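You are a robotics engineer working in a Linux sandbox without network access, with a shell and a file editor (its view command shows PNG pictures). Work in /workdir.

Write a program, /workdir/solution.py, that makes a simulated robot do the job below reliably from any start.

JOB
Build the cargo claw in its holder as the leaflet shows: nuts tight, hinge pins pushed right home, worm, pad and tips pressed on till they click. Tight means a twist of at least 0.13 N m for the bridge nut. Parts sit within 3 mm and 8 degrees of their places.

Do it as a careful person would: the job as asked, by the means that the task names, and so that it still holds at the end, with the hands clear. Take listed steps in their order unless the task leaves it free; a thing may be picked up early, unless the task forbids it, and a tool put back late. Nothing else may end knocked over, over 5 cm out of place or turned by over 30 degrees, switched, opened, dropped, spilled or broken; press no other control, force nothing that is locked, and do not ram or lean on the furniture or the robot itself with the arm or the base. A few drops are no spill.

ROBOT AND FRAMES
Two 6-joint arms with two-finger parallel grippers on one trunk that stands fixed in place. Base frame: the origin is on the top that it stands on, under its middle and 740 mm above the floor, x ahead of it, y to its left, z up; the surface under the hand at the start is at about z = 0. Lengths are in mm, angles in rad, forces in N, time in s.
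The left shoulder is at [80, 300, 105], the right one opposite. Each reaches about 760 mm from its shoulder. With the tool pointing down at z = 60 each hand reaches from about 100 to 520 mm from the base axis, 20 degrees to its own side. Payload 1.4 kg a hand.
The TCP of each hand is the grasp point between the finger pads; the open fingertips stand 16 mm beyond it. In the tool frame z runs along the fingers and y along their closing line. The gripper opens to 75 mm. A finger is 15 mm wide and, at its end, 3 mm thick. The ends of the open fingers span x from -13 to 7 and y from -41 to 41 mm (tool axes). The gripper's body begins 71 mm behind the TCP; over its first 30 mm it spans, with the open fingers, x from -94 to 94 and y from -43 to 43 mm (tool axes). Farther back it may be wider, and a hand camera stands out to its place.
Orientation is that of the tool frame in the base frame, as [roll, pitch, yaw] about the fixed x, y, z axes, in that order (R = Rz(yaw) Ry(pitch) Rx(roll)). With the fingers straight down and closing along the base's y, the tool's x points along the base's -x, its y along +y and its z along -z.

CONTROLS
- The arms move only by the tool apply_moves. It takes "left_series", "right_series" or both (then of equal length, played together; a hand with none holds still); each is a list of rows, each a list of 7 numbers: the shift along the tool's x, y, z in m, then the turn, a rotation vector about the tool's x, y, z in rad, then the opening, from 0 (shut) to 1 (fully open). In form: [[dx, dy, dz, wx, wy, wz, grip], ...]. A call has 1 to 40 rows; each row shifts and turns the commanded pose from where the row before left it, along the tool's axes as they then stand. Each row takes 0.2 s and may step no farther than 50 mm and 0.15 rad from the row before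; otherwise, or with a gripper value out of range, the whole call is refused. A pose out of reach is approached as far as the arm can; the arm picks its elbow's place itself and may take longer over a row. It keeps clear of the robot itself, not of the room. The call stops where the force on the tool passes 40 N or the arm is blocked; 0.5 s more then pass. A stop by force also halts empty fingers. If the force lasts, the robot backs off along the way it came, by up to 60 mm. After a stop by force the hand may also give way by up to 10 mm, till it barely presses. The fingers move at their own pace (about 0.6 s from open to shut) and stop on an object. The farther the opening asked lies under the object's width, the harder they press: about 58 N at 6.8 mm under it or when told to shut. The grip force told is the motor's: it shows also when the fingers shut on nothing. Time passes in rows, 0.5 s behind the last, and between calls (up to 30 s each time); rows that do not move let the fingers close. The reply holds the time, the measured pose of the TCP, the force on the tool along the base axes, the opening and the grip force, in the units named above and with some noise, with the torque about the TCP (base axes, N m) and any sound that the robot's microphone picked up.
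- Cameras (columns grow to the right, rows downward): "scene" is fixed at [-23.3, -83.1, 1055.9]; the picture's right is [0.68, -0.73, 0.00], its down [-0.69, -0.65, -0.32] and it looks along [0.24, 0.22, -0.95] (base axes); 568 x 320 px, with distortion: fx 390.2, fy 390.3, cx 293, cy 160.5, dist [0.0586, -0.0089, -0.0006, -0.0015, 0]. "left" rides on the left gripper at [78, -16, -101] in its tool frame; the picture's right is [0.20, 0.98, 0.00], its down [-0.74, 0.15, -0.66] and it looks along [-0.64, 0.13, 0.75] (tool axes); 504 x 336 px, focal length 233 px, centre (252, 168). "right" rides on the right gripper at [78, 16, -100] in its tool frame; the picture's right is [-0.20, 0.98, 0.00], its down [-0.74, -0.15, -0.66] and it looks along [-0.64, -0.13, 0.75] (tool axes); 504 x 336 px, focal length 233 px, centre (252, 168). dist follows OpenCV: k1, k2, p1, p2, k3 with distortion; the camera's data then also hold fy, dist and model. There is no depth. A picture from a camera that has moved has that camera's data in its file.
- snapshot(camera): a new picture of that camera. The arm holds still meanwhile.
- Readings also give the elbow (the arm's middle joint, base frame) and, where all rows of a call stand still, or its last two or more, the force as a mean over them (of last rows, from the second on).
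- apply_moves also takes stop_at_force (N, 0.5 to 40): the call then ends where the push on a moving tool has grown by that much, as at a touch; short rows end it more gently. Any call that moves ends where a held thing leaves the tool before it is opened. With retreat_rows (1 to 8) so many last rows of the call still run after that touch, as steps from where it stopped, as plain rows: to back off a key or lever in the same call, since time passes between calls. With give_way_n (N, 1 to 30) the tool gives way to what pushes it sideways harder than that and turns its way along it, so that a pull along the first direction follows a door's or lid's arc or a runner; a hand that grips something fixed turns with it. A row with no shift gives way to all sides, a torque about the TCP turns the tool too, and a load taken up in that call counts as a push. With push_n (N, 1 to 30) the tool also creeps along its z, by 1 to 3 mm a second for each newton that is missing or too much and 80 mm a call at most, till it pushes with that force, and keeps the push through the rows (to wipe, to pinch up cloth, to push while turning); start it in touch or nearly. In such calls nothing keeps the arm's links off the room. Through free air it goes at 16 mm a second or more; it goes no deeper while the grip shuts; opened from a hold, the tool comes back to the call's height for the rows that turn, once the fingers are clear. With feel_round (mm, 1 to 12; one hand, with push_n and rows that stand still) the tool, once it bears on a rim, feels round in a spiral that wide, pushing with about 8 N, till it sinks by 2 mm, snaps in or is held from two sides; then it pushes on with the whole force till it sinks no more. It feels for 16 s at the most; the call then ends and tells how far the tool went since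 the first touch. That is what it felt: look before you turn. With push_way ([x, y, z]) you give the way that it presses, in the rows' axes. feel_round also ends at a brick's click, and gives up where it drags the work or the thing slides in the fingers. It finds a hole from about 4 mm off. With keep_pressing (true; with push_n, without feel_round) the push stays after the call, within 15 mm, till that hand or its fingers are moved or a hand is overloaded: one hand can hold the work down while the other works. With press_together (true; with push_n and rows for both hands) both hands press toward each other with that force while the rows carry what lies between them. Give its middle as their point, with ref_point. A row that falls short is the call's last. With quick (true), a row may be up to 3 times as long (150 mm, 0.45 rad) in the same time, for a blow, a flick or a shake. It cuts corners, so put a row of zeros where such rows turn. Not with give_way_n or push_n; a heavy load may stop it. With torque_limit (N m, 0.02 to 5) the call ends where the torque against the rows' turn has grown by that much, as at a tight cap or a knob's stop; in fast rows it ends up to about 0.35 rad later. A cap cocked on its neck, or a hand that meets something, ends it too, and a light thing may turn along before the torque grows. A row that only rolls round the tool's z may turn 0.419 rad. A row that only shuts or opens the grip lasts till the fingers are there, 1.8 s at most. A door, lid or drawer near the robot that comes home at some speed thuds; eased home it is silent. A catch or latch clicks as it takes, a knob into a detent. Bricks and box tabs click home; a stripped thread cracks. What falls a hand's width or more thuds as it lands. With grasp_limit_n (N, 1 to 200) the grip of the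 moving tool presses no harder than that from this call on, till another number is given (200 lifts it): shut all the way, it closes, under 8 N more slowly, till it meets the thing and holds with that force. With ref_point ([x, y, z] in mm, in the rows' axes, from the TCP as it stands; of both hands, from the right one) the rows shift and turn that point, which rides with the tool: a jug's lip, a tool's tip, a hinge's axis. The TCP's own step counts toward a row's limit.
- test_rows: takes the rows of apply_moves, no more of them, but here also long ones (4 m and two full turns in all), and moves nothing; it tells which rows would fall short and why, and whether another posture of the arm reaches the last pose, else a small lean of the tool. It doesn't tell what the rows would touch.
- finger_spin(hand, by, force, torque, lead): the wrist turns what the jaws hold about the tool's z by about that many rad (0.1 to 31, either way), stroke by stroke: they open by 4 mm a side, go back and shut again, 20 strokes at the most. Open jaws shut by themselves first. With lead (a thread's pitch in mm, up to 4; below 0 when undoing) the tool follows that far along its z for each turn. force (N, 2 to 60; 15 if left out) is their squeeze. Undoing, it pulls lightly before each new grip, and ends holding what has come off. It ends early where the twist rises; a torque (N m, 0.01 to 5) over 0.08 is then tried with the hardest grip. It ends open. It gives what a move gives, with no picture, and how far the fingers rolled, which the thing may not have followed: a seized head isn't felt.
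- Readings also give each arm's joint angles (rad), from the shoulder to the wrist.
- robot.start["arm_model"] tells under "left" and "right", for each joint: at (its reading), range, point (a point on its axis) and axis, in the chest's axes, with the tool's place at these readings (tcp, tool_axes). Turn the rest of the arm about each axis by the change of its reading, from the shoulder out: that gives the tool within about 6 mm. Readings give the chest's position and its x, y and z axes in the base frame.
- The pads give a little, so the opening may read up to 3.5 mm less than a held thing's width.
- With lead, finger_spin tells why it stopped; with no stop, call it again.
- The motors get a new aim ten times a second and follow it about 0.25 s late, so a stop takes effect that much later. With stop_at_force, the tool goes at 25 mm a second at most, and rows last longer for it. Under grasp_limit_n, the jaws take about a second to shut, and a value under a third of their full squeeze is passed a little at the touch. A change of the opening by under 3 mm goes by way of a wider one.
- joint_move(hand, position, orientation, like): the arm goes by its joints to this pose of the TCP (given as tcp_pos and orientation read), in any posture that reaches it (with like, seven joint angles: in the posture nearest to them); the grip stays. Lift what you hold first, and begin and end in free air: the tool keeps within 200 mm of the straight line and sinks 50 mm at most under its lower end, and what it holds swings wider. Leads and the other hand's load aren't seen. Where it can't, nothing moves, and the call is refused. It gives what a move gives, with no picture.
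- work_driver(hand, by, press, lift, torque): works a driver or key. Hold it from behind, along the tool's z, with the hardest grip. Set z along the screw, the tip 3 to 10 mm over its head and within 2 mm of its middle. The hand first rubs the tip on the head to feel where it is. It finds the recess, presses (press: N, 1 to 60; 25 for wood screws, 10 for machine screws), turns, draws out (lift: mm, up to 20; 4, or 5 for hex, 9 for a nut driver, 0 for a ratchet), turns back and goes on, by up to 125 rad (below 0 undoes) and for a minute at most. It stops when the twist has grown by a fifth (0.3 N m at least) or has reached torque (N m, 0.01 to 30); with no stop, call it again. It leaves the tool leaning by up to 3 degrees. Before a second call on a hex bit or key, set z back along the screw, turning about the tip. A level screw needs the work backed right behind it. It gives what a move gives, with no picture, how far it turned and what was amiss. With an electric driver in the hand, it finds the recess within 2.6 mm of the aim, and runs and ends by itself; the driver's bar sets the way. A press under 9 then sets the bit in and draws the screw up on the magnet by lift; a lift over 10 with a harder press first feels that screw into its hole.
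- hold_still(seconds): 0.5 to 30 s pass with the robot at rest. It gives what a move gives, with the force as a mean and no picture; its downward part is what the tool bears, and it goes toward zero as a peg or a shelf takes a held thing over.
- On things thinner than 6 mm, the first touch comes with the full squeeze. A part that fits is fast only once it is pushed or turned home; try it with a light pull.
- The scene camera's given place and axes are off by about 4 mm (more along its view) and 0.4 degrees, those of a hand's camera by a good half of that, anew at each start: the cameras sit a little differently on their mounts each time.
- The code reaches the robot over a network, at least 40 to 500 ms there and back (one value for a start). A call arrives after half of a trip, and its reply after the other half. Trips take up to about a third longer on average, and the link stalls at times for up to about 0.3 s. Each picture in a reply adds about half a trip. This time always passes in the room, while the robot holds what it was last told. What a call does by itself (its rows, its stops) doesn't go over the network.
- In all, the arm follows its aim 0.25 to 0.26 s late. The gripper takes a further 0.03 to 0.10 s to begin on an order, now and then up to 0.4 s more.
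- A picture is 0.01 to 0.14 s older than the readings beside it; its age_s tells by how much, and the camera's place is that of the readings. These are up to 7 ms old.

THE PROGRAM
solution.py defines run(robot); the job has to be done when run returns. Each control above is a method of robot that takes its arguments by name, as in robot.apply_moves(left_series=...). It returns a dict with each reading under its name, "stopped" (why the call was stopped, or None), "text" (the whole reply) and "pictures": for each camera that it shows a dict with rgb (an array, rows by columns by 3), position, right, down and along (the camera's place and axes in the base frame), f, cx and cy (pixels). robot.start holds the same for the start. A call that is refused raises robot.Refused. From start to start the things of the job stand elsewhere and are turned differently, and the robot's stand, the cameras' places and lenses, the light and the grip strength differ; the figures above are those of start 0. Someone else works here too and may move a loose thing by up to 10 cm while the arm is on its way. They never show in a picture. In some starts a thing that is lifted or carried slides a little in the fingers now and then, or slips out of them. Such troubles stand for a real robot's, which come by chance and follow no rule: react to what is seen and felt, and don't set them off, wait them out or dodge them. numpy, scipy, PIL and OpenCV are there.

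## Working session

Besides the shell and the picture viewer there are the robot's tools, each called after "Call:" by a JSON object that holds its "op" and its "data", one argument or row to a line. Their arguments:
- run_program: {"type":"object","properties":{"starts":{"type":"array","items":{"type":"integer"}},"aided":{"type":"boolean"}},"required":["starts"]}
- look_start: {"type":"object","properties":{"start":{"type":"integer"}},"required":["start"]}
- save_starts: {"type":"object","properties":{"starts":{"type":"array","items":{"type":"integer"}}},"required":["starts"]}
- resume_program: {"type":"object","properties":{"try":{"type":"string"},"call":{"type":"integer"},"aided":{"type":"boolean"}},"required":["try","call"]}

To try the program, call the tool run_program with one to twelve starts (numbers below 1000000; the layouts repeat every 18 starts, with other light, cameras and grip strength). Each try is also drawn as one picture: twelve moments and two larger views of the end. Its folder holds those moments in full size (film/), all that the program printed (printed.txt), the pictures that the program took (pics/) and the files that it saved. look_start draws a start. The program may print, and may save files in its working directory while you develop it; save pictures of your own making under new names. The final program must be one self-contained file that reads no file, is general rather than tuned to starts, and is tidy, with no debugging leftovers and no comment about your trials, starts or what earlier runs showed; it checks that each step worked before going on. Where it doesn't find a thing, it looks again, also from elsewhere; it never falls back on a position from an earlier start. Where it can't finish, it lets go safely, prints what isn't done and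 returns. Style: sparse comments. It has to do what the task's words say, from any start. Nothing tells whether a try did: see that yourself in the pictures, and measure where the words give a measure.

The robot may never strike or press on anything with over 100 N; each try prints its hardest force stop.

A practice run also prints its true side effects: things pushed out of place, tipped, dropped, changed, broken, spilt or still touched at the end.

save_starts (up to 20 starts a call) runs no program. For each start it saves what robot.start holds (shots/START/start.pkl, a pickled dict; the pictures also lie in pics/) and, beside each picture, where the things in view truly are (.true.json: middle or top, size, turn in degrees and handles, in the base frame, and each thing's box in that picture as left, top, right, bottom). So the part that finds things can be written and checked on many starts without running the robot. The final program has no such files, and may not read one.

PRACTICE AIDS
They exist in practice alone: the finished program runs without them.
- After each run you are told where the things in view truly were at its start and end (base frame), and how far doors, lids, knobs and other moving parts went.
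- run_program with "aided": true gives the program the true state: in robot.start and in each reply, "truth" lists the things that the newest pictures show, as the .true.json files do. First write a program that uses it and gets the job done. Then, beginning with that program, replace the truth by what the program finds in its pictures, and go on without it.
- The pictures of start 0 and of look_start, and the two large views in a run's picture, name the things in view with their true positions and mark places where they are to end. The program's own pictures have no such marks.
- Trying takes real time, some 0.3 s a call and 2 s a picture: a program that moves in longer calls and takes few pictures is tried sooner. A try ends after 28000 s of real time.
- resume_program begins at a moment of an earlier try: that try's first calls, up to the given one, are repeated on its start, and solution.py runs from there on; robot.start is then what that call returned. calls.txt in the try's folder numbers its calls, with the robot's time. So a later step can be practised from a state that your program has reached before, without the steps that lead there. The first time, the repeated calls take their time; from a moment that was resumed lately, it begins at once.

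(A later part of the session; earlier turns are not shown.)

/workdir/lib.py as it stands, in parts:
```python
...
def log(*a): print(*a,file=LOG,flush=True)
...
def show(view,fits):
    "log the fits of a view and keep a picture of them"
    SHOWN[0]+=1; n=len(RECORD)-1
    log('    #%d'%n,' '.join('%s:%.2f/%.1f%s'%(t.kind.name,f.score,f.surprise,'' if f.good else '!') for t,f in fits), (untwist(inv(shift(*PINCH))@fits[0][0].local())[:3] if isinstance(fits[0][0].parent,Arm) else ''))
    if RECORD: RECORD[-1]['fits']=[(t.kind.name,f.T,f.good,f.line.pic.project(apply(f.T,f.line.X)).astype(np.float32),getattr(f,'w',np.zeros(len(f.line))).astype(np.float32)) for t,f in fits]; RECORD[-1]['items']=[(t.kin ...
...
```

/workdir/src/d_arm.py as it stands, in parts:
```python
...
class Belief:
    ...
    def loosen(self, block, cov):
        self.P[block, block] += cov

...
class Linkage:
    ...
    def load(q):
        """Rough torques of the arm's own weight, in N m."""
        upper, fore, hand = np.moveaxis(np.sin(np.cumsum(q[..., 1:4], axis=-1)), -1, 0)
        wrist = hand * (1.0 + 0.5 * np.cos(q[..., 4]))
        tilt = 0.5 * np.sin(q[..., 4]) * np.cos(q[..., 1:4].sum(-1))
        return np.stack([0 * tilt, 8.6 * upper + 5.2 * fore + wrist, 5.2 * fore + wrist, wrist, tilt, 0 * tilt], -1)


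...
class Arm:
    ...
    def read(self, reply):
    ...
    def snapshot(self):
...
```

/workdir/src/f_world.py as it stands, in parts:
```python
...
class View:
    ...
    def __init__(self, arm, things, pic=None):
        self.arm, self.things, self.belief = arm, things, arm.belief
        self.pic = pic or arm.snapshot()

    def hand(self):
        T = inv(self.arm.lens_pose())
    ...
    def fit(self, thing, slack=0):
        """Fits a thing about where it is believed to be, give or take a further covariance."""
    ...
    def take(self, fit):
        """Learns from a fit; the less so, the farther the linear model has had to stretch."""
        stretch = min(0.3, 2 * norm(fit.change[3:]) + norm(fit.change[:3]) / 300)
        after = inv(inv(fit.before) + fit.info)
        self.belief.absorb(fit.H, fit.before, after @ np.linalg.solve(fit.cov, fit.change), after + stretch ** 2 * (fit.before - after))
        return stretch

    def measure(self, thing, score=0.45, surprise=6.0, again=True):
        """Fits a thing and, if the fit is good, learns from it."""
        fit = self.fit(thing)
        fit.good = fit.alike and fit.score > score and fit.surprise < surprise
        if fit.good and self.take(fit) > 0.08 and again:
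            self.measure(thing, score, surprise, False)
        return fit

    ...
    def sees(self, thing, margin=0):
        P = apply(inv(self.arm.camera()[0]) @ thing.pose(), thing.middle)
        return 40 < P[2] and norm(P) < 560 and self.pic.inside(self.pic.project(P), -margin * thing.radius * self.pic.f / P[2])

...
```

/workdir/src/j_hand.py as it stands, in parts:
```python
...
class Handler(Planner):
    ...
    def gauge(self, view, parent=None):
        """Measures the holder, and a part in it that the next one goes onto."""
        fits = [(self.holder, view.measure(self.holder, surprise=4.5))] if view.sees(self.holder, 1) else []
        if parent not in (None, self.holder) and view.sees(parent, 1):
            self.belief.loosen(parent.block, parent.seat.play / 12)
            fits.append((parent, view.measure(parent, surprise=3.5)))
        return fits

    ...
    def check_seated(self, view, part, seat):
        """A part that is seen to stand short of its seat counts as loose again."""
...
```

```bash
cd /workdir && cat src/j_hand.py
```

```text
# ---------------------------------------------------------------- picking and placing

GAP, OVER = 2.5, 5
AIMS = np.moveaxis(np.mgrid[-6:6.1:0.25, -6:6.1:0.25], 0, -1)


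def passing(offsets, room):
    """The chance that a nose so far off its line gets past a ledge."""
    return 1 / (1 + norm(offsets / room, axis=-1) ** 6)


class Handler(Planner):
    """Takes parts up and brings them into their seats."""

    def go(self, arm, speed, *goals, rest=1):
        """Moves along straight lines through true tool poses."""
        path = np.vstack([arm.line(b, a) for a, b in zip((arm.tool(), *goals), goals)])
        if arm.link.room(path).min() < -0.03 or not arm.follow(path, speed, None, rest):
            raise Setback("the hand did not get through")

    def leave(self, arm, speed=50):
        """Goes back out of a tight place, the way that the hand came."""
        refuge, arm.refuge = arm.refuge, None
        if refuge is not None:
            self.go(arm, speed, refuge, rest=2)

    def in_jaws(self, part, cov):
        """Turns a covariance about the pinch, in the tool's axes, into one of the held part."""
        A = adjoint(inv(part.local()) @ shift(*PINCH))
        cov = A @ cov @ A.T
        if part.kind.round:
            cov[5] = cov[:, 5] = 0
        return cov

    def slide(self, part, mm, deg):
        """Covariance of a slide between the jaws, which goes mostly downward."""
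        down = np.r_[part.parent.tool()[2, :3] * [1, 0, 1], 0, 0, 0] * mm
        return self.in_jaws(part, spread([0.6 * mm, 0.1 * mm, 0.6 * mm], [0.2 * deg, deg, 0.2 * deg]) + np.outer(down, down))

    def unsure_grip(self, part):
        """Covariance of a part just grasped; the camera tells least along its line of sight."""
        ray = np.r_[unit(PINCH - part.parent.lens[:3, 3]) * [1.2, 0, 1.2], 0, 0, 0]
        return self.in_jaws(part, spread([0.5, 0.22, 0.5], [0.6, 1, 0.6]) + np.outer(ray, ray))

    def forget(self, part):
        self.lost = part.centre()
        if part.seat:
            part.seat.part = None
        if part in self.things:
            self.things.remove(part)

    def check_grip(self, arm):
        if arm.held and arm.width < arm.held.width - 5.5:
            part, arm.held = arm.held, None
            self.forget(part)
            raise Setback(f"the {part.kind.name} slipped out")

    def gauge(self, view, parent=None):
        """Measures the holder, and a part in it that the next one goes onto."""
        fits = [(self.holder, view.measure(self.holder, surprise=4.5))] if view.sees(self.holder, 1) else []
        if parent not in (None, self.holder) and view.sees(parent, 1):
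            self.belief.loosen(parent.block, parent.seat.play / 12)
            fits.append((parent, view.measure(parent, surprise=3.5)))
        return fits

    def sight(self, arm, seat=None, pressed=False):
        """Measures the held part, which may have slid, and what its seat belongs to. Tells whether it saw the part."""
        self.check_grip(arm)
        view, part, tries = View(arm, self.things), arm.held, []
        fits = self.gauge(view, seat.parent) if seat else []
        for handicap, mm, deg in ((0, 0.05, 1.2 if pressed else 0.2), (0.1, 2, 5), (0.14, 5, 12)):
            cov = self.slide(part, mm, deg)
            fit = view.fit(part, cov)
            rise = part.pose()[2, :3] @ (apply(twist(fit.change), part.middle) - part.middle)
            handicap += 0.03 * max(fit.surprise - 2.5, 0) + 0.1 * (rise > 1.5 and not pressed)
            tries.append((fit.score * fit.alike - handicap, cov, fit))
            if tries[-1][0] > part.score - 0.08:
                break
        _, cov, fit = max(tries, key=lambda one: one[0])
        fit.good = fit.alike and fit.score > 0.4
        if fit.good:
            self.belief.loosen(part.block, cov)
            view.take(fit)
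            part.score = fit.score
        show(view, [(part, fit)] + fits)  #dev
        if fit is not tries[0][2]: log("    slid", fit.good, fit.change * [1, 1, 1, 57, 57, 57], [round(t[2].score, 2) for t in tries])  #dev
        return fit.good

    def approach(self, move, opening):
        """Brings the open jaws round a part."""
        arm, part = move.arm, move.part
        goal, planned = lambda: part.pose() @ move.hold, part.centre()
        self.travel(arm, arm.joints_for(moved(goal(), move.out)), opening)
        view = self.look(arm)
        fit = view.measure(part) if part in self.things else None
        if fit: show(view, [(part, fit)])  #dev
        if not part.seat and not (fit and fit.good):
            self.forget(part)
            view.study()
            raise Setback(f"the {part.kind.name} is not where it was")
        arm.refuge = moved(goal(), move.out)
        way = arm.line(goal(), arm.refuge)
        if norm(part.centre() - planned) > 8 or not self.terrain(arm, part).around(arm, way, hand_points(opening - 2)[::2]).all():
            arm.refuge = None
            raise Setback(f"the {part.kind.name} has to be reached another way")
        self.go(arm, 45, arm.refuge, moved(goal(), unit(move.out)), rest=2)
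        view = View(arm, self.things)
        self.gauge(view)
        fit = view.measure(part)
        show(view, [(part, fit)])  #dev
        if not fit.good and not part.seat:
            raise Setback(f"the {part.kind.name} was lost from sight")
        arm.settle(goal(), PINCH, leeway(UP, 1.7, 1.5, 2, 6 if part.kind.round else 2.5))

    def grasp(self, move):
        arm, part, opening = move.arm, move.part, move.width + WIDE
        self.approach(move, opening)
        error = untwist(inv(arm.tool() @ shift(*PINCH)) @ part.pose() @ move.hold @ shift(*PINCH))
        log("  closing", error * [1, 1, 1, 57, 57, 57], tell(self, part))  #dev
        arm.shut()
        log("  closed", arm.width, arm.squeeze, arm.force)  #dev
        if not -5 < arm.width - move.width < 2:
            arm.wait(3, max(opening, arm.width + WIDE))
            raise Setback(f"the jaws missed the {part.kind.name}")
        part.grip = shift(*PINCH) @ twist(error * [1, 0, 1, 0, 1, 0]) @ shift(*-PINCH) @ inv(move.hold)
        part.width, arm.held, arm.refuge = move.width, part, moved(arm.tool(), self.lift(part))
        self.regard(arm)

    def regard(self, arm):
        """Starts afresh from the pose in which the held part was grasped."""
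        part = arm.held
        part.put(arm, part.grip, 1e-8 * np.eye(6))
        part.score, part.exit = 0.65, None
        self.belief.loosen(part.block, self.unsure_grip(part))

    def pick(self, move):
        self.grasp(move)
        self.leave(move.arm, 45)
        self.sight(move.arm)

    def target(self, part, seat, turn, back, aside=(0, 0)):
        """The tool's pose that has the held part so far back from its seat, and so far off its line."""
        return moved(seat.pose() @ turn, np.r_[aside, -back] @ seat.axes()) @ inv(part.local())

    def offset(self, part, seat):
        """How far the part's nose is off its line, in two directions, and how far it has yet to go."""
        return seat.axes() @ (apply(part.pose(), seat.nose) - apply(seat.pose(), seat.nose)) * [1, 1, -1]

    def offset_change(self, part, seat):
        """The change of that offset per change of the belief."""
        W, G = part.place()
        return (seat.axes() * [[1], [1], [-1]]) @ np.c_[np.eye(3), -skew(apply(W, seat.nose))] @ (G - seat.parent.place()[1])

    def stance_for(self, arm, seat, terrain):
        part = arm.held
        return self.stances(arm, terrain, part.kind, seat.pose(), seat.turns, inv(part.local())[None], part.width + LOOSE - 2,
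                            -seat.way() * (seat.entry + HOVER), 0.02)[0]

    def carry(self, arm, seat):
        """Brings the held part before its seat. Returns the stance for it."""
        part, terrain = arm.held, self.terrain(arm)
        stance = self.stance_for(arm, seat, terrain)
        if np.isinf(stance.cost):
            raise Setback(f"the {part.kind.name} cannot be seated as it is held")
        backs = seat.entry + HOVER + np.arange(0, 50, 5)
        Q = arm.joints_for(np.array([self.target(part, seat, stance.turn, back) for back in backs]))
        Q = Q[np.cumprod(arm.link.room(Q) > 0.01) > 0]
        clear = terrain.around(arm, Q, self.load_points(arm, arm.width))
        k = np.argmax(np.minimum(clear, 10) * np.cumprod(terrain.around(arm, Q, hand_points(arm.width)) > 0))
        log("  carry", "%.1f" % stance.cost, Q[k], backs[k], clear[k], stance.out)  #dev
        self.travel(arm, Q[k])
        if not self.sight(arm, seat) and not self.sight(arm, seat) and seat.parent:
            raise Setback(f"the {part.kind.name} cannot be made out in the hand")
        arm.refuge = self.target(part, seat, stance.turn, backs[k])
        return stance

    def chances(self, part, seat, room, misses):
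        """For each of the aims, how likely it is to get the nose past a ledge that it has missed at some offsets."""
        H = self.offset_change(part, seat)[:2]
        doubt = H @ self.belief.P @ H.T + 0.4 ** 2 * np.eye(2)
        hole = (1 + ((AIMS @ inv(doubt)) * AIMS).sum(-1) / 4) ** -3
        for miss in misses:
            hole *= 1 - 0.85 * passing(AIMS - miss, room)
        chance = cv2.filter2D(hole, -1, passing(AIMS, room), borderType=cv2.BORDER_CONSTANT)
        return chance * np.exp(-(AIMS ** 2).sum(-1) / 24)

    def align(self, arm, seat, turn, ledge, misses):
        """Holds the nose just short of a ledge, where it has a good chance to pass."""
        part, nose = arm.held, apply(arm.held.local(), seat.nose)
        weight = leeway(seat.way(), 1, 1.2, 1.3, 6 if part.kind.round else 1)
        weight[:3, :3] = seat.axes() / np.r_[np.clip(ledge.room / 2.5, 0.35, 1), 1.2][:, None]
        for k in range(7):
            if norm(arm.force) < 3.5 and k in (0, 1, 4) and (k == 1) == bool(misses) or k == 4:
                self.sight(arm, seat)
            chance, offset = self.chances(part, seat, ledge.room, misses), self.offset(part, seat)
            aim, off = AIMS.reshape(-1, 2)[chance.argmax()], norm(AIMS - offset[:2], axis=2)
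            goal = self.target(part, seat, turn, ledge.depth + GAP, aim)
            log("    align", offset, aim, "%.2f" % (chance.flat[off.argmin()] / chance.max()), np.degrees(arm.error(goal, nose)[3:]), arm.force)  #dev
            ready = abs(offset[2] - ledge.depth - GAP) < 1.5 and norm((weight @ arm.error(goal, nose))[3:]) < 1
            if arm.clicks or ready and chance.flat[off.argmin()] > (0.88 - 0.04 * k) * chance.max():
                return
            arm.nudge(goal, nose, weight)

    def press(self, arm, seat, turn, ledge):
        """Moves the held part on until it clicks, bears on something or is deep enough to sink by itself."""
        part, forces = arm.held, list(seat.presses)
        nose, left = apply(part.local(), seat.nose), lambda: self.offset(part, seat)[2]
        step = max(left() - ledge.depth, 0) + OVER
        free = arm.advance(seat.way(), nose, step) > step - 2.5
        for _ in range(12):
            self.check_grip(arm)
            offset = self.offset(part, seat)
            log("  pressed", free, offset, arm.force, arm.clicks)  #dev
            if arm.clicks or seat.sinks and offset[2] < 1.5:
                return True
            if free and offset[2] > 1.5:
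                step = min(offset[2] + (not seat.sinks), 9)
                self.go(arm, 25, self.target(part, seat, turn, offset[2] - step, offset[:2] * (ledge.room < 2)))
                free = offset[2] - left() > step - 2
            elif forces and (forces[0] == seat.presses[0] or offset[2] < seat.entry - 1.5):
                arm.push(forces[0] * seat.way(), nose)
                free = offset[2] - left() > 1.5
                forces = forces[not free:]
            else:
                break
        return False

    def bearing(self, part, seat):
        """Works out which ledge has stopped the nose, and learns from that. Returns None if it passed them all."""
        H, accounts, room = self.offset_change(part, seat), [], np.array([5.0, 5.0])
        for ledge in [*seat.ledges, None]:
            mean, sd = np.array([0, 0, ledge.depth if ledge else -seat.sinks]), np.r_[np.hypot(room / 2, 0.35), 0.5]
            doubt, gap = H @ self.belief.P @ H.T + np.diag(sd ** 2), mean - self.offset(part, seat)
            accounts.append((gap @ np.linalg.solve(doubt, gap) + np.log(np.linalg.det(doubt)), ledge, mean, sd))
            room = np.minimum(room, ledge.room if ledge else 0)
        _, ledge, mean, sd = min(accounts, key=lambda account: account[0])
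        log("  bearing", self.offset(part, seat), np.sqrt(np.diag(H @ self.belief.P @ H.T)), np.round([a[0] for a in accounts], 1), tell(self, part))  #dev
        for k in range(3 if ledge else 2):
            self.belief.learn(H[k], mean[k] - self.offset(part, seat)[k], sd[k])
        log("  learnt", self.offset(part, seat))  #dev
        return ledge

    def insert(self, arm, seat, turn):
        """Gets the held part into its seat, by sight and by what each touch tells."""
        part, arm.clicks = arm.held, 0
        for _ in range(3):
            ledge, misses = seat.ledges[0], []
            self.go(arm, 35, arm.refuge, self.target(part, seat, turn, seat.entry + GAP + 0.5), rest=2)
            for _ in range(7):
                self.align(arm, seat, turn, ledge, misses)
                log("  aligned %.0f" % self.robot.clock, len(misses), self.offset(part, seat), tell(self, part))  #dev
                if arm.clicks or self.press(arm, seat, turn, ledge):
                    return
                self.sight(arm, seat, True)
                stop, offset = self.bearing(part, seat), self.offset(part, seat)
                if arm.clicks or not stop and not seat.clicks and offset[2] < 2.2 + 0.3 * len(misses):
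                    return
                if stop and stop is not ledge:
                    misses = []
                ledge = stop or (ledge if seat.clicks else Ledge(offset[2], np.array([3.0, 3.0])))
                misses.append(offset[:2])
            arm.relax()
            self.go(arm, 30, arm.refuge, rest=2)
            self.belief.loosen(part.block, self.unsure_grip(part))
            self.sight(arm, seat, True)
        raise Setback(f"the {part.kind.name} does not go in")

    def set_down(self, arm, seat, turn):
        part = arm.held
        goal, nose = self.target(part, seat, turn, 4), apply(part.local(), seat.nose)
        self.go(arm, 35, arm.refuge, goal)
        arm.settle(goal, nose, leeway(UP, 5, 2, 1.5, 8))
        for _ in range(3):
            step = max(self.offset(part, seat)[2], 0) + 4
            if arm.advance(-UP, nose, step) < step - 2:
                break
        log("  down", self.offset(part, seat), arm.force)  #dev

    def check_seated(self, view, part, seat):
        """A part that is seen to stand short of its seat counts as loose again."""
        way = np.r_[part.pose()[:3, :3].T @ seat.way(), 0, 0, 0]
        home, short = view.fit(part), view.fit(part, np.outer(way, way) * 6 ** 2)
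        log("  check", "%.2f %.2f %.1f" % (home.score, short.score, -short.change @ way))  #dev
        if not seat.clicks and short.alike and -short.change @ way > 2.2 and short.score > max(home.score + 0.12, 0.5):
            part.put(None, part.pose() @ twist(short.change), spread(1, 1))
            seat.part, part.seat, part.exit = None, None, -seat.way() * (seat.entry + seat.sinks + short.change @ way + HOVER)
            raise Setback(f"the {part.kind.name} is not home")

    def release(self, arm, seat, stance):
        """Lets go of a seated part, and looks whether it stays."""
        part = arm.held
        arm.relax()
        W = part.pose()
        arm.wait(2, part.width + LOOSE)
        arm.held, arm.refuge = None, moved(arm.tool(), stance.out)
        if seat.parent:
            part.put(seat.parent, moved(seat.T, -seat.sinks * UP), seat.play)
            seat.part, part.seat = part, seat
        else:
            T = moved(seat.T @ stance.turn, (W - seat.T)[:3, 3] * [1, 1, 0])
            part.put(None, T, lying(part.kind, T, 3, 4))
        self.leave(arm)
        view = View(arm, self.things)
        fits = self.gauge(view)
        if seat.parent:
            self.check_seated(view, part, seat)
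        fits.append((part, view.measure(part, surprise=3.5 if seat.parent else 6)))
        show(view, fits[::-1])  #dev
        log("  released %.0f" % self.robot.clock, part.kind.name, fits[-1][1].good, self.belief.x[part.block] * [1, 1, 1, 57, 57, 57], tell(self, part))  #dev

    def place(self, arm, seat):
        stance = self.carry(arm, seat)
        if seat.parent:
            self.insert(arm, seat, stance.turn)
        else:
            self.set_down(arm, seat, stance.turn)
        self.release(arm, seat, stance)
```

```bash
cd /workdir && cat src/k_job.py; cat lib.py; cat drive.py fake.py
```

```text
# ---------------------------------------------------------------- the job

NUT_HOME, PITCH, TIGHT, STROKE = 88.3, 0.8, 0.22, 8
SNAP = (6.5, 10, 15, 22)
TIME_ALLOWED = 6000


class Job(Handler):
    def __init__(self, robot):
        super().__init__(robot)
        self.shunned, self.lost, self.done = [], None, []

    def find(self, kind):
        enough = lambda: len(self.all(kind)) >= kind.count
        if self.lost is not None:
            self.look_round(self.lost * [1, 1, 0], (280, 330), done=enough)
        for _ in range(2):
            if not self.search(self.holder.centre() if self.lost is None else self.lost, enough):
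                self.seen[:] = False
        self.lost = None
        if not self.loose(kind):
            raise Setback(f"no {kind.name} was found")

    def transfer(self, move):
        log("MOVE %.0f" % self.robot.clock, move.seat.kind.name, move.arm.name, "%.1f" % move.cost, move.part.centre().round(), "->", move.seat.pose()[:3, 3].round(), "lean %.0f" % angle(move.hold[:3, 2], -UP), apply(move.hold, PINCH), move.out)  #dev
        # A grip that fails stays on this list.
        self.shunned.append((move.arm.name, move.part.pose() @ move.hold, 6))
        self.pick(move)
        self.shunned.pop()
        self.place(move.arm, move.seat)

    def put_down(self, arm):
        """Stands the held part on bare table."""
        self.check_grip(arm)
        terrain, spots = self.terrain(arm), sum(self.spots(arm.held.kind), [])
        cost = lambda spot: self.stance_for(arm, spot, terrain).cost + norm(spot.T[:3, 3] - arm.tool()[:3, 3]) / 100
        if np.isinf(cost(spot := min(spots, key=cost))):
            self.regard(arm)
            spot = min(spots, key=cost)
        self.place(arm, spot)

    def free_hands(self):
        for arm in self.arms:
            if arm.refuge is not None:
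                arm.relax()
                if not arm.held and arm.squeeze > 5:
                    arm.wait(3, max(arm.width, NUT.widths[0]) + 8)
                self.leave(arm, 35)
            if arm.held:
                self.put_down(arm)

    def attempt(self, step, tries):
        """Repeats a step until it succeeds, with free hands for each new try."""
        for _ in range(tries):
            try:
                self.free_hands()
                return step()
            except (Setback, self.robot.Refused) as setback:
                log("SETBACK %.0f" % self.robot.clock, setback)  #dev
                trouble = str(setback)
            if max(arm.clock for arm in self.arms) > TIME_ALLOWED:
                break
        raise Setback(trouble)

    def fill_one(self, seats):
        empty, kind = [seat for seat in seats if not seat.part], seats[0].kind
        if not empty:
            return
        self.find(kind)
        parts = self.loose(kind)
        part, seat = self.next_pair(parts, empty) if len(empty) > 1 else (parts[0], empty[0])
        move = self.plan(part, seat)
        if move.cost > 12 and (detour := self.relay(part, seat)).cost < move.cost:
            self.transfer(detour)
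            move = self.plan(part, seat)
        if move is NO_MOVE:
            raise Setback(f"the {kind.name} cannot be reached")
        self.transfer(move)

    def fill(self, seats):
        while not all(seat.part for seat in seats):
            self.attempt(lambda: self.fill_one(seats), 6)
            checkpoint(self)  #dev
        self.done.append(seats[0].kind.name)
        return [seat.part for seat in seats]

    def widest_sweep(self, nut):
        """The move that takes hold of a nut on its stud, and the turns that the hand can make from there."""
        turns, choices = frame(spin(2, rad(np.arange(0, -720, -STROKE)))), []
        points, home = hand_points(NUT.widths[0] + 10)[::2], moved(nut.pose(), UP * (NUT_HOME - nut.local()[2, 3]))
        for arm in self.hands:
            terrain = self.terrain(arm, nut)
            for grip, cost in zip(NUT.grips, NUT.costs):
                ease = np.max([self.ease(arm, terrain, moved(home @ turns @ grip, UP * rise), points) for rise in (0, 25)], 0)
                for _, run in itertools.groupby(range(len(turns)), lambda k: ease[k] < 3):
                    run = list(run)[1:-1]
                    if len(run) > 4 and ease[run[0]] < 3:
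                        move = Move(30 / len(run) + cost + ease[run].mean() / 2, arm, nut, None, turns[run[0]] @ grip, NUT.widths[0], 20 * UP)
                        choices.append((move, turns[:len(run)]))
        if not choices:
            raise Setback("the nut cannot be reached")
        return min(choices, key=lambda choice: choice[0].cost)

    def stroke(self, arm, poses):
        """Turns a gripped nut through tool poses; once it bears, step by step until it is tight. Returns the steps made."""
        arm.sweep(poses, -2.5 * UP, PINCH, torque_limit=0.15)
        reached = int(np.argmin([norm(rotvec(arm.tool()[:3, :3].T @ T[:3, :3])) for T in poses]))
        log("  swept", reached, len(poses), arm.moment)  #dev
        for reached in range(reached + 1, min(reached + 6, len(poses))):
            arm.sweep(poses[reached:reached + 1], -2.5 * UP, PINCH)
            log("  twisted", reached, arm.moment)  #dev
            if arm.moment[2] > TIGHT or arm.width < NUT.widths[0] - 4:
                break
        return reached

    def tighten(self, nut):
        move, turns = self.widest_sweep(nut)
        arm, opening = move.arm, move.width + 10
        log("TIGHTEN %.0f" % self.robot.clock, arm.name, "lean %.0f" % angle(move.hold[:3, 2], -UP), STROKE * len(turns))  #dev
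        self.approach(move, opening)
        for _ in range(3600 // (STROKE * len(turns))):
            arm.shut(40)
            if abs(arm.width - move.width + 1) > 3:
                raise Setback("the jaws missed the nut")
            reached = self.stroke(arm, nut.pose() @ turns @ move.hold)
            tight = arm.moment[2] > TIGHT
            log("  stroke %.0f" % self.robot.clock, "%.2f" % nut.local()[2, 3], arm.moment, arm.force, arm.width, arm.squeeze, tell(self, nut))  #dev
            nut.origin = moved(nut.origin, UP * max(-PITCH * STROKE * reached / 360, NUT_HOME - nut.local()[2, 3]))
            if tight:
                arm.relax()
            arm.wait(2, opening)
            if tight:
                arm.refuge = moved(arm.tool(), move.out)
                return self.leave(arm)
            arm.sweep(nut.pose() @ turns[reached::-1] @ move.hold, 0 * UP, PINCH)
            view = View(arm, self.things)
            show(view, self.gauge(view) + [(nut, view.measure(nut, 2))])  #dev
            arm.settle(nut.pose() @ move.hold, PINCH, leeway(UP, 1.6, 1.6, 2.5, 6), 2)
        raise Setback("the nut does not get tight")

    def build_drive(self):
        holder, snug = self.holder, spread(0.15, [0.2, 0.2, 0.01])
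        servo, = self.fill([Seat(SERVO, holder, shift(z=26.65), [(8, 0.75, 0.9)], (3,), sinks=12,
                                 play=spread([0.4, 0.45, 0.1], [0.15, 0.15, 0.7]))])
        worm, = self.fill([Seat(WORM, servo, shift(z=37.5), [(6.5, 1.3, 1.3)], SNAP, True, play=snug)])
        self.fill([Seat(BUSH, worm, shift(z=21.1), [(10.9, 1.3, 1.3)], play=snug)])
        bridge, = self.fill([Seat(BRIDGE, holder, shift(z=77), [(21.65, 1.3, 1.3), (7.1, 3, 3)])])
        for nut in self.fill([Seat(NUT, holder, shift(x, 0, 93), [(5.65, 1.3, 1.3)], play=snug) for x in (-STUD, STUD)]):
            self.attempt(lambda: self.tighten(nut), 4)
        self.done.append("tightening")
        self.fill([Seat(PAD, bridge, shift(z=11.5), [(6.5, 1.3, 1.3)], SNAP, True, play=snug)])

    def build_fingers(self):
        holder, hinge = self.holder, adjoint(shift(z=HINGE[2] - 51.6))
        play = hinge @ spread([0.5, 0.25, 0.15], [0.4, 1.3, 0.6]) @ hinge.T
        fingers = self.fill([Seat(FINGER, holder, clevis @ shift(HINGE[0], 0, 51.6), [(22, 4, 0.7), (5.9, 1, 3)], (3,), play=play)
                             for clevis in CLEVISES])
        rolls = np.array([turn @ turn_x(deg) for turn in PIN.turns for deg in (0, -4, 4, -6.5, 6.5)])
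        self.fill([Seat(PIN, holder, clevis @ shift(HINGE[0], -12.9, HINGE[2]) @ turn_z(90), [(22.5, 1.4, 1.2), (15.6, 3, 3)],
                        (5, 10, 15), way=(1, 0, 0), nose=(22.5, 0, 0), turns=rolls, play=spread(0.4, [3, 2, 2])) for clevis in CLEVISES])
        self.fill([Seat(TIP, finger, shift(5, 0, 91), [(10, 1, 1)], SNAP, True) for finger in fingers])

    def finish(self):
        """Lets go of whatever is held, and takes the hands away."""
        try:
            self.attempt(lambda: self.use(None), 4)
        except Setback as trouble:
            print("The hands could not be cleared:", trouble)


def run(robot):
    job = Job(robot)
    try:
        job.wake()
        job.attempt(job.survey, 2)
        job.build_drive()
        job.build_fingers()
        print("The claw is built.")
    except Setback as trouble:
        steps = ["servo", "worm", "bush", "bridge", "nut", "tightening", "pad", "finger", "pin", "tip"]
        print(f"Stopped: {trouble}. Not done: {', '.join(step for step in steps if step not in job.done)}.")
    job.finish()
import glob,os,sys,pickle,time
sys.path.insert(0,'/workdir')
for _f in sorted(glob.glob('/workdir/src/*.py')): exec(compile(open(_f).read(),_f,'exec'))
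from tools import montage
np.set_printoptions(precision=2,suppress=True,linewidth=170)
def draw(pic,lines,k=3,win=None,gam=0.7):
    im=pic.rgb[:,:,::-1]
    if win is None: win=(0,0,504,336)
    x0,y0,w,h=win
    M=np.array([[k,0,-k*x0+(k-1)/2],[0,k,-k*y0+(k-1)/2]],float)
    o=cv2.warpAffine(im,M,(int(w*k),int(h*k)),flags=cv2.INTER_CUBIC); o=(255*np.clip(o/230.,0,1)**gam).astype(np.uint8)
    for uv,c in lines:
        for i,p in enumerate(uv):
            q=M@[p[0],p[1],1]
            if abs(q).max()>1e4: continue
            cc=c if isinstance(c,tuple) else ((0,200,0) if c[i]>0.3 else (0,0,255))
            cv2.circle(o,(int(q[0]*8),int(q[1]*8)),8,cc,-1,cv2.LINE_AA,3)
    return o
def fituv(f): return (f.line.pic.project(apply(f.T,f.line.X)),f.w)
class Fake:
    def __init__(s,n): s.start=pickle.load(open(f'/workdir/shots/{n}/start.pkl','rb'))
DOWN=np.diag([-1,1,-1.])
def lean(a,t,p=(0,0,0),roll=0): return frame((turn_z(a)@turn_y(-t)@turn_z(roll))[:3,:3]@DOWN,p)
def which(robot):
    p=robot.start['pictures']['scene']['position']
    return int(np.argmin([np.linalg.norm(pickle.load(open(f'/workdir/shots/{s}/start.pkl','rb'))['pictures']['scene']['position']-p) for s in range(18)]))
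def notes(t): return [l for l in t.split('\n') if l.strip() and not any(l.startswith(k) for k in ('clock','left_','right_','chest')) and 'allow a turn' not in l and l!='taken' and not l.startswith('stops so far')]
LOG=open('log.txt','w') if 'runs' in os.getcwd() else sys.stdout
def log(*a): print(*a,file=LOG,flush=True)
RECORD=[]
class Spy:
    "wraps the robot: keeps the last truth"
    def __init__(s,robot): s.r=robot; s.start=robot.start; s.Refused=robot.Refused; s.truth=robot.start.get('truth'); s.clock=0; s.calls=0
    def __getattr__(s,k):
        f=getattr(s.r,k)
        def g(*a,**kw):
            r=f(*a,**kw); s.calls+=1; s.last=r; s.clock=r.get('clock',s.clock)
            if k=='snapshot': s.truth=r.get('truth')
            return r
        return g
def record(v,b,**kw):
    A=v.arm; os.makedirs('mine',exist_ok=True); j=os.path.abspath('mine/%03d.png'%len(RECORD)); cv2.imwrite(j,v.pic.rgb[:,:,::-1],[cv2.IMWRITE_PNG_COMPRESSION,1])
    RECORD.append(dict(h=A.name,png=j,f=v.pic.f,c=v.pic.centre+0.5,q=[a.q.copy() for a in b.arms],way=A.way.copy(),w=[a.width for a in b.arms],truth=b.robot.truth,C=A.camera()[0],**kw))
def replay(b,r):
    for a,q,w in zip(b.arms,r['q'],r['w']): a.note(a.link.pose(q)); a.width=w
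    A=b.arms[r['h']=='right']; A.way=r['way'].copy()
    return A,Picture(dict(rgb=rgb_of(r),f=r['f'],cx=r['c'][0],cy=r['c'][1]))
def refine(builder,P,obs,fixed=(),iters=4,psig=3.0,wide=2.0,verbose=True):
    """obs: list of dict(pic,T,T0,cov,others). joint fit of parameters and poses"""
    keys=[k for k in P if k not in fixed]; P=dict(P); P0=dict(P)
    for it in range(iters):
        sh=Shape(builder(P)); dV=[]
        for k in keys:
            Q=dict(P); Q[k]+=0.01; dV.append((np.vstack([V for V,_ in builder(Q)])-sh.V)/0.01)
        dV=np.array(dV); A=np.eye(len(keys))/psig**2; b=np.array([(P0[k]-P[k]) for k in keys])/psig**2; sc=[]
        for o in obs:
            f=Fit(o['pic'],sh,o['T0'],o['cov'],o.get('others',()),o['T'],(wide if it<iters-2 else 1.2,),step=o.get('step',2.5))
            o['T']=f.T; o['fit']=f; l=f.line; sc.append(f.score)
            if f.count<6: continue
            r,w,J=l.match(f.T,wide*0.7 if it<iters-2 else 0.8)
            e=sh.ends[l.edge]; dX=dV[:,e[:,0]]*(1-l.t)[None,:,None]+dV[:,e[:,1]]*l.t[None,:,None]
            K=np.einsum('knj,nj->nk',dX,J[:,:3]); pr=inv(o['cov'])
            Hjj=J.T@(J*w[:,None])+pr; Hjk=J.T@(K*w[:,None]); gj=J.T@(w*r)-pr@untwist(inv(o['T0'])@f.T)
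            A+=K.T@(K*w[:,None])-Hjk.T@np.linalg.solve(Hjj,Hjk); b+=K.T@(w*r)-Hjk.T@np.linalg.solve(Hjj,gj)
        d=np.linalg.solve(A,b)
        for k,x in zip(keys,d): P[k]+=x
    sd=np.sqrt(np.diag(inv(A)))
    if verbose: print('score',np.mean(sc).round(3),', '.join('%s=%.2f'%(k,P[k])+('?' if s>0.25 else '') for k,s in zip(keys,sd)))
    return P
def G(p): return type('o',(),p)
SH={'bearing bridge':'bridge','bridge nut':'nut','bronze bush':'bush','claw servo':'servo','hinge pin':'pin','palm pad':'pad','rubber tip':'tip','toothed finger':'finger','worm gear':'worm'}
def tpose(t):
    "pose of my model from a truth entry (upright things)"
    n=SH[t['name']]; c=t['centre']; y=t['yaw']; T=shift(c[0],c[1],t['foot_top_z'][0])
    if n=='servo': return T@turn_z(y+90)@shift(0,-10.1)
    if n=='finger': return T@turn_z(y)@shift(1.3)
    if n=='bridge': return T@turn_z(y+90)
    if n=='pin': return shift(*c)@turn_z(y+90)@shift(1)
    return T@turn_z(y)
class Rec:
    def __init__(s,d): s.start=pickle.load(open(d+'/start.pkl','rb')); s.rec=pickle.load(open(d+'/rec.pkl','rb'))
    def truths(s):
        T={}
        for r in s.rec:
            for t in r['truth'] or []:
                if t['name'] in SH: T[(t['name'],tuple(t['centre']))]=t
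        return [T[k] for k in sorted(T)]
DBG=[]
def spy_views(b):
    "record every view"
    old=View.__init__
    def init(v,arm,things,pic=None):
        old(v,arm,things,pic)
        if pic is None: record(v,b,tag=sys._getframe(1).f_code.co_name,clock=b.robot.clock)
    View.__init__=init
def truth_error(b,TR):
    o=[]
    for th in b.things:
        m=[t for t in TR if SH.get(t['name'])==th.kind.name and norm(tpose(t)[:3,3]-th.pose()[:3,3])<25]
        if m:
            e=tpose(m[0])[:3,3]-th.pose()[:3,3]; dy=0 if th.kind.round else wrap(yaw_of(tpose(m[0]))-yaw_of(th.pose()),360/len(th.kind.turns) if th.kind is not PIN else 360)
            if norm(e)>3.5 or abs(dy)>4: o.append('%s e%.0f y%.0f'%(th.kind.name,norm(e),dy))
        else: o.append('%s@%s/%.0f'%(th.kind.name,th.pose()[:2,3].round().astype(int),yaw_of(th.pose())))
    return ' '.join(o)
def dump(b,name='bench.pkl'):
    r=b.robot; b.robot=None
    for a in b.arms: a.robot=None
    class P(pickle.Pickler):
        def persistent_id(s,o):
            if isinstance(o,Kind): return ('k',o.name)
            if isinstance(o,Shape):
                for k in KINDS.values():
                    if k.shape is o: return ('s',k.name)
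    P(open(name,'wb')).dump(b); b.robot=r
    for a in b.arms: a.robot=r
def undump(name,robot=None):
    class U(pickle.Unpickler):
        def persistent_load(s,p): return KINDS[p[1]] if p[0]=='k' else KINDS[p[1]].shape
    b=U(open(name,'rb')).load(); b.robot=robot
    for a in b.arms: a.robot=robot
    return b
KINDS={k.name:k for k in PARTS+[HOLDER,RACK]}
SHOWN=[0]
def show(view,fits):
    "log the fits of a view and keep a picture of them"
    SHOWN[0]+=1; n=len(RECORD)-1
    log('    #%d'%n,' '.join('%s:%.2f/%.1f%s'%(t.kind.name,f.score,f.surprise,'' if f.good else '!') for t,f in fits), (untwist(inv(shift(*PINCH))@fits[0][0].local())[:3] if isinstance(fits[0][0].parent,Arm) else ''))
    if RECORD: RECORD[-1]['fits']=[(t.kind.name,f.T,f.good,f.line.pic.project(apply(f.T,f.line.X)).astype(np.float32),getattr(f,'w',np.zeros(len(f.line))).astype(np.float32)) for t,f in fits]; RECORD[-1]['items']=[(t.kind.name,inv(view.arm.camera()[0])@t.pose()) for t in view.things]; RECORD[-1]['lens']=view.arm.lens_pose()
def tell(b,part):
    m=[t for t in getattr(b.robot,'truth',None) or [] if SH.get(t['name'])==part.kind.name and norm(t['centre']-part.centre())<25]
    return [{k:t[k] for k in ('centre','yaw','foot_top_z')} for t in m]
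def checkpoint(b):
    if 'runs' in os.getcwd():
        n=b.robot.calls; dump(b,'bench%d.pkl'%n); log('CHECKPOINT',n,b.robot.clock,'cpu %.0f'%time.process_time()); pickle.dump(RECORD,open('rec.pkl','wb'))

def rgb_of(r): return cv2.imread(r['png'])[:,:,::-1].copy() if isinstance(r['png'],str) else cv2.imdecode(r['png'],1)
def pic_of(r): return Picture(dict(rgb=rgb_of(r),f=r['f'],cx=r['c'][0],cy=r['c'][1]))
def resume(robot,path):
    "continue from a checkpoint pickle"
    robot=Spy(robot); b=undump('/workdir/runs/'+path,robot); robot.calls=int(re.findall(r'\d+',path)[-1]); robot.clock=robot.start['clock']; spy_views(b)
    b.__dict__.setdefault('shunned',[])
    for a in b.arms:
        if not hasattr(a,'flex'): a.flex,a.strain=b.belief.add(0,a.FLEX/2),np.zeros(6)
    return b
BIAS=[0]
def TEST_BIAS(k): return BIAS[0]*(k==0)
import sys; sys.path.insert(0,'/workdir')
from lib import *
import traceback
def run(robot):
    robot=Spy(robot); b=Job(robot); pickle.dump(robot.start,open('start.pkl','wb')); spy_views(b)
    try:
        b.wake(); b.survey(); dump(b)
        log('SURVEY',robot.clock,[a.name for a in b.hands],b.ends,{k.name:len(b.all(k)) for k in PARTS if len(b.all(k))!=k.count},truth_error(b,[t for r in RECORD for t in r['truth'] or []]))
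        b.build()
    except Exception: log(traceback.format_exc()[-600:], [notes(a.text) for a in b.arms])
    log('END',robot.clock,len(RECORD),time.process_time())
    pickle.dump(RECORD,open('rec.pkl','wb')); dump(b,'end.pkl')
"offline check of planning logic: perfect arm, no pictures"
import lib
from lib import *
import traceback
class Sim:
    class Refused(Exception): pass
    def __init__(s,n): s.start=Fake(n).start; s.clock=0; s.truth=None; s.calls=0
    def test_rows(s,**k): return dict(text='every row is in reach')
def fake_send(a,aims,opening=None,**o):
    a.opening=a.opening if opening is None else opening
    aims=a.spaced(aims); a.robot.clock+=0.2*len(aims)+0.8; a.aim=aims[-1]; a.note(a.link.pose(a.aim)); 
    if a.opening==0:
        p=min((t for t in B.things if t.kind in PARTS),key=lambda t:t.shape.distance(apply(inv(t.pose())@a.tool(),PINCH[None]),500)); a.width=B.mv.width-1
    else: a.width=a.opening
    return True
class F: good=True; score=1; surprise=0; alike=True
class FV:
    def __init__(s,arm,things): s.arm=arm; arm.robot.clock+=0.5
    def measure(s,*a,**k): return F
    def sees(s,*a): return True
    def fit(s,*a): return F
    def take(s,*a): pass
Arm.send=fake_send; Arm.shut=lambda a,n=0:a.wait(2,0); Arm.feel=lambda a,*k:a.wait(4); Arm.sync=lambda a:None; Job.tighten=lambda b,n:print('sweep',(lambda m,t:(m.arm.name,round(m.cost,1),6*len(t),round(angle(m.hold[:3,2],-UP))))(*b.widest_sweep(n))) or n.put(n.parent,moved(n.local(),-4.7*UP),spread(1,1)) or True; Arm.push=lambda a,f,p:a.wait(4); Arm.lead=lambda a,c:0*c
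lib.View=FV; lib.show=lambda *a:None; Bench.look=lambda b,arm:FV(arm,[])
KEEP=('MOVE','SETBACK','  costs','RELAY')+tuple(sys.argv[2:])
lib.log=lambda *a:print(*a) if str(a[0]).startswith(KEEP) else None
def shove(b,arm,seat,n):
    left=b.offset(arm.held,seat)[0]; arm.send([arm.joints_for(moved(arm.tool(),seat.way()*min(left,2.5)))]*4); arm.clicks+=(left<2.5 and n>7); return max(left-2.5,0)
Handler.shove=shove
op=Handler.pick
def pick(b,m): b.mv=m; op(b,m)
Handler.pick=pick
Sim.finger_spin=lambda s,**k:dict(clock=0,stopped='x',text='')
L=pickle.load(open('/workdir/layouts.pkl','rb'))
for n in map(int,sys.argv[1].split(',')):
    print('=====',n); t0=time.time()
    B=Job(Sim(n)); things,B.table,e=L[n]; B.ends=[min(e[0],-430),max(e[1],430)]; B.seen[:]=True
    for a in B.arms: a.read=lambda r:None; a.send([B.parked(a)],12)
    for k,T in things: B.things.append(Thing(B.belief,KINDS[k],T,spread(1,1)))
    B.holder,B.rack=B.all(HOLDER)[0],B.all(RACK)[0]
    try: B.build()
    except Exception: print(traceback.format_exc()[-700:])
    print('clock',B.robot.clock,'cpu',time.time()-t0)
```

```bash
cd /workdir && python - <<'E'
import re
def sub(f,a,b):
    s=open(f).read(); assert s.count(a)==1,(f,a,s.count(a)); open(f,'w').write(s.replace(a,b))
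sub('src/j_hand.py',"""            if norm(arm.force) < 3.5 and k in (0, 1, 4) and (k == 1) == bool(misses) or k == 4:
""","""            if k in (1 if misses else 0, 4):
""")
sub('src/k_job.py',"""            show(view, self.gauge(view) + [(nut, view.measure(nut, 2))])  #dev
""","""            self.gauge(view)
            show(view, FITS + [(nut, view.measure(nut, 2))])  #dev
""")
sub('src/j_hand.py','''        fits = [(self.holder, view.measure(self.holder, surprise=4.5))] if view.sees(self.holder, 1) else []
        if parent not in (None, self.holder) and view.sees(parent, 1):
            self.belief.loosen(parent.block, parent.seat.play / 12)
            fits.append((parent, view.measure(parent, surprise=3.5)))
        return fits
''','''        FITS.clear()  #dev
        if view.sees(self.holder, 1):
            view.measure(self.holder, surprise=4.5)
        if parent not in (None, self.holder) and view.sees(parent, 1):
            self.belief.loosen(parent.block, parent.seat.play / 12)
            view.measure(parent, surprise=3.5)
''')
sub('src/f_world.py',"""        if fit.good and self.take(fit) > 0.08 and again:
""","""        if again: FITS.append((thing, fit))  #dev
        if fit.good and self.take(fit) > 0.08 and again:
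""")
sub('src/f_world.py',"""        self.pic = pic or arm.snapshot()
""","""        self.pic = pic or arm.snapshot()
        FITS.clear()  #dev
""")
sub('src/j_hand.py',"""        FITS.clear()  #dev
""","")
sub('src/j_hand.py',"""        fits = self.gauge(view, seat.parent) if seat else []
""","""        if seat:
            self.gauge(view, seat.parent)
""")
sub('src/j_hand.py',"show(view, [(part, fit)] + fits)","show(view, [(part, fit)] + FITS)")
sub('src/j_hand.py',"""        fits = self.gauge(view)
        if seat.parent:
            self.check_seated(view, part, seat)
        fits.append((part, view.measure(part, surprise=3.5 if seat.parent else 6)))
        show(view, fits[::-1])  #dev
        log("  released %.0f" % self.robot.clock, part.kind.name, fits[-1][1].good,""","""        self.gauge(view)
        if seat.parent:
            self.check_seated(view, part, seat)
        view.measure(part, surprise=3.5 if seat.parent else 6)
        show(view, FITS[::-1])  #dev
        log("  released %.0f" % self.robot.clock, part.kind.name, FITS[-1][1].good,""")
sub('lib.py',"RECORD=[]\n","RECORD=[]; FITS=[]\n")
sub('lib.py',"""    return [{k:t[k] for k in ('centre','yaw','foot_top_z')} for t in m]
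""","""    h=[t for t in getattr(b.robot,'truth',None) or [] if 'holder' in t['name']]
    return ['true %s yaw %s z %s'%(np.array(t['centre']),t['yaw'],t['foot_top_z']) for t in m]
""")
E
cat lg; cat v.py; ls shots/0 shots/0/pics | head -20; python - <<'E'
import json
print(json.dumps(json.load(open('/workdir/shots/0/pics/000_scene.true.json')))[:1500])
E
```

```text
#!/bin/bash
# lg run from [n] [extra-exclude]
f=$(ls -d runs/$1)/log.txt
sed -n "/$2/,\$p" $f | grep -v -E "^search|^  align \(|^    #|^  travel${4:+|$4}" | sed -E "s/np.float64//g; s/array//g; s/([0-9]\.[0-9])[0-9]+/\1/g; s/[][(),']/ /g; s/ +/ /g; s/-0\. /0 /g" | cut -c1-${W:-170} | head -${3:-60}
"v.py run idx,idx,.. [zoom]: pictures with fitted outlines about the held part"
from lib import *
d=glob.glob('runs/'+sys.argv[1])[0]; R=pickle.load(open(d+'/rec.pkl','rb')); r0=float(sys.argv[3]) if len(sys.argv)>3 else 70; ims=[]
for i in sys.argv[2].split(','):
    plain=i.endswith('p'); i=int(i.rstrip('p')); r=R[i]; pic=pic_of(r); F=r.get('fits',[])
    F0=[f for f in F if f[0]!='holder']
    c=pic.project(apply(F0[0][1],KINDS[F0[0][0]].middle)) if F0 and r0<160 else pic.centre
    im=draw(pic,[] if plain else [(f[3],f[4]) for f in F],190/r0,(c[0]-r0,c[1]-r0,2*r0,2*r0))[:378,:378].copy() if r0<160 else draw(pic,[] if plain else [(f[3],f[4]) for f in F],1.5)
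    cv2.putText(im,str(i),(5,20),0,0.7,(0,0,255),2); ims.append(im)
n=min(len(ims),4 if r0<160 else 2)
while len(ims)%n: ims.append(0*ims[0])
cv2.imwrite('v/a.png',np.vstack([np.hstack(ims[k:k+n]) for k in range(0,len(ims),n)]))
shots/0:
pics
start.pkl

shots/0/pics:
000_left.json
000_left.png
000_left.true.json
000_right.json
000_right.png
000_right.true.json
000_scene.json
000_scene.png
000_scene.true.json
{"time_s": 0.0, "things": [{"name": "claw servo", "centre": [158.0, 52.0, 22.0], "size": [55.0, 20.0, 44.0], "yaw": -138.0, "tilt": 0, "foot_top_z": [0.0, 44.0], "box": [300, 195, 308, 215]}, {"name": "bronze bush", "centre": [269.0, 33.0, 5.0], "size": [16.0, 16.0, 10.0], "yaw": -163.0, "tilt": 0, "foot_top_z": [0.0, 10.0], "box": [333, 180, 339, 186]}, {"name": "bearing bridge", "centre": [124.0, -173.0, 9.0], "size": [23.0, 67.0, 18.0], "yaw": 23.0, "tilt": 0, "foot_top_z": [0.0, 18.0], "box": [346, 268, 372, 281]}, {"name": "toothed finger", "centre": [389.0, 438.0, 61.0], "size": [62.0, 12.0, 101.0], "yaw": -13.0, "tilt": 0, "foot_top_z": [10.0, 111.0]}, {"name": "hinge pin", "centre": [220.0, 476.0, 6.0], "size": [12.0, 12.0, 47.0], "yaw": -69.0, "tilt": 90, "foot_top_z": [0.0, 12.0], "box": [209, 92, 216, 105]}, {"name": "toothed finger", "centre": [376.0, 381.0, 61.0], "size": [62.0, 12.0, 101.0], "yaw": -13.0, "tilt": 0, "foot_top_z": [10.0, 111.0], "box": [263, 62, 282, 88]}, {"name": "toothed finger", "centre": [362.0, 325.0, 61.0], "size": [62.0, 12.0, 101.0], "yaw": -13.0, "tilt": 0, "foot_top_z": [10.0, 111.0], "box": [273, 79, 293, 102]}, {"name": "hinge pin", "centre": [229.0, 324.0, 6.0], "size": [12.0, 12.0, 47.0], "yaw": -104.0, "tilt": 90, "foot_top_z": [0.0, 12.0], "box": [244, 122, 259, 133]}, {"name": "toothed finger", "centre": [349.0, 268.0,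 61.0], "size": [62.0, 12.0, 101.0], "yaw": -13.0, "tilt": 0, "foot_top_z": [10.0, 111.0], "box": [283, 92, 304,
```

```bash
cd /workdir; free -m; ls runs | tail -20
```

```text
               total        used        free      shared  buff/cache   available
Mem:            3984         246        3811          13         101        3738
Swap:              0           0           0
011_start1
011_start13
012_start0
012_start13
012_start3
013_start13
014_start0
014_start1
014_start13
014_start5
015_start0
015_start13
015_start5
015_start7
016_start0
016_start13
016_start4
016_start5
016_start8
016_start9
```

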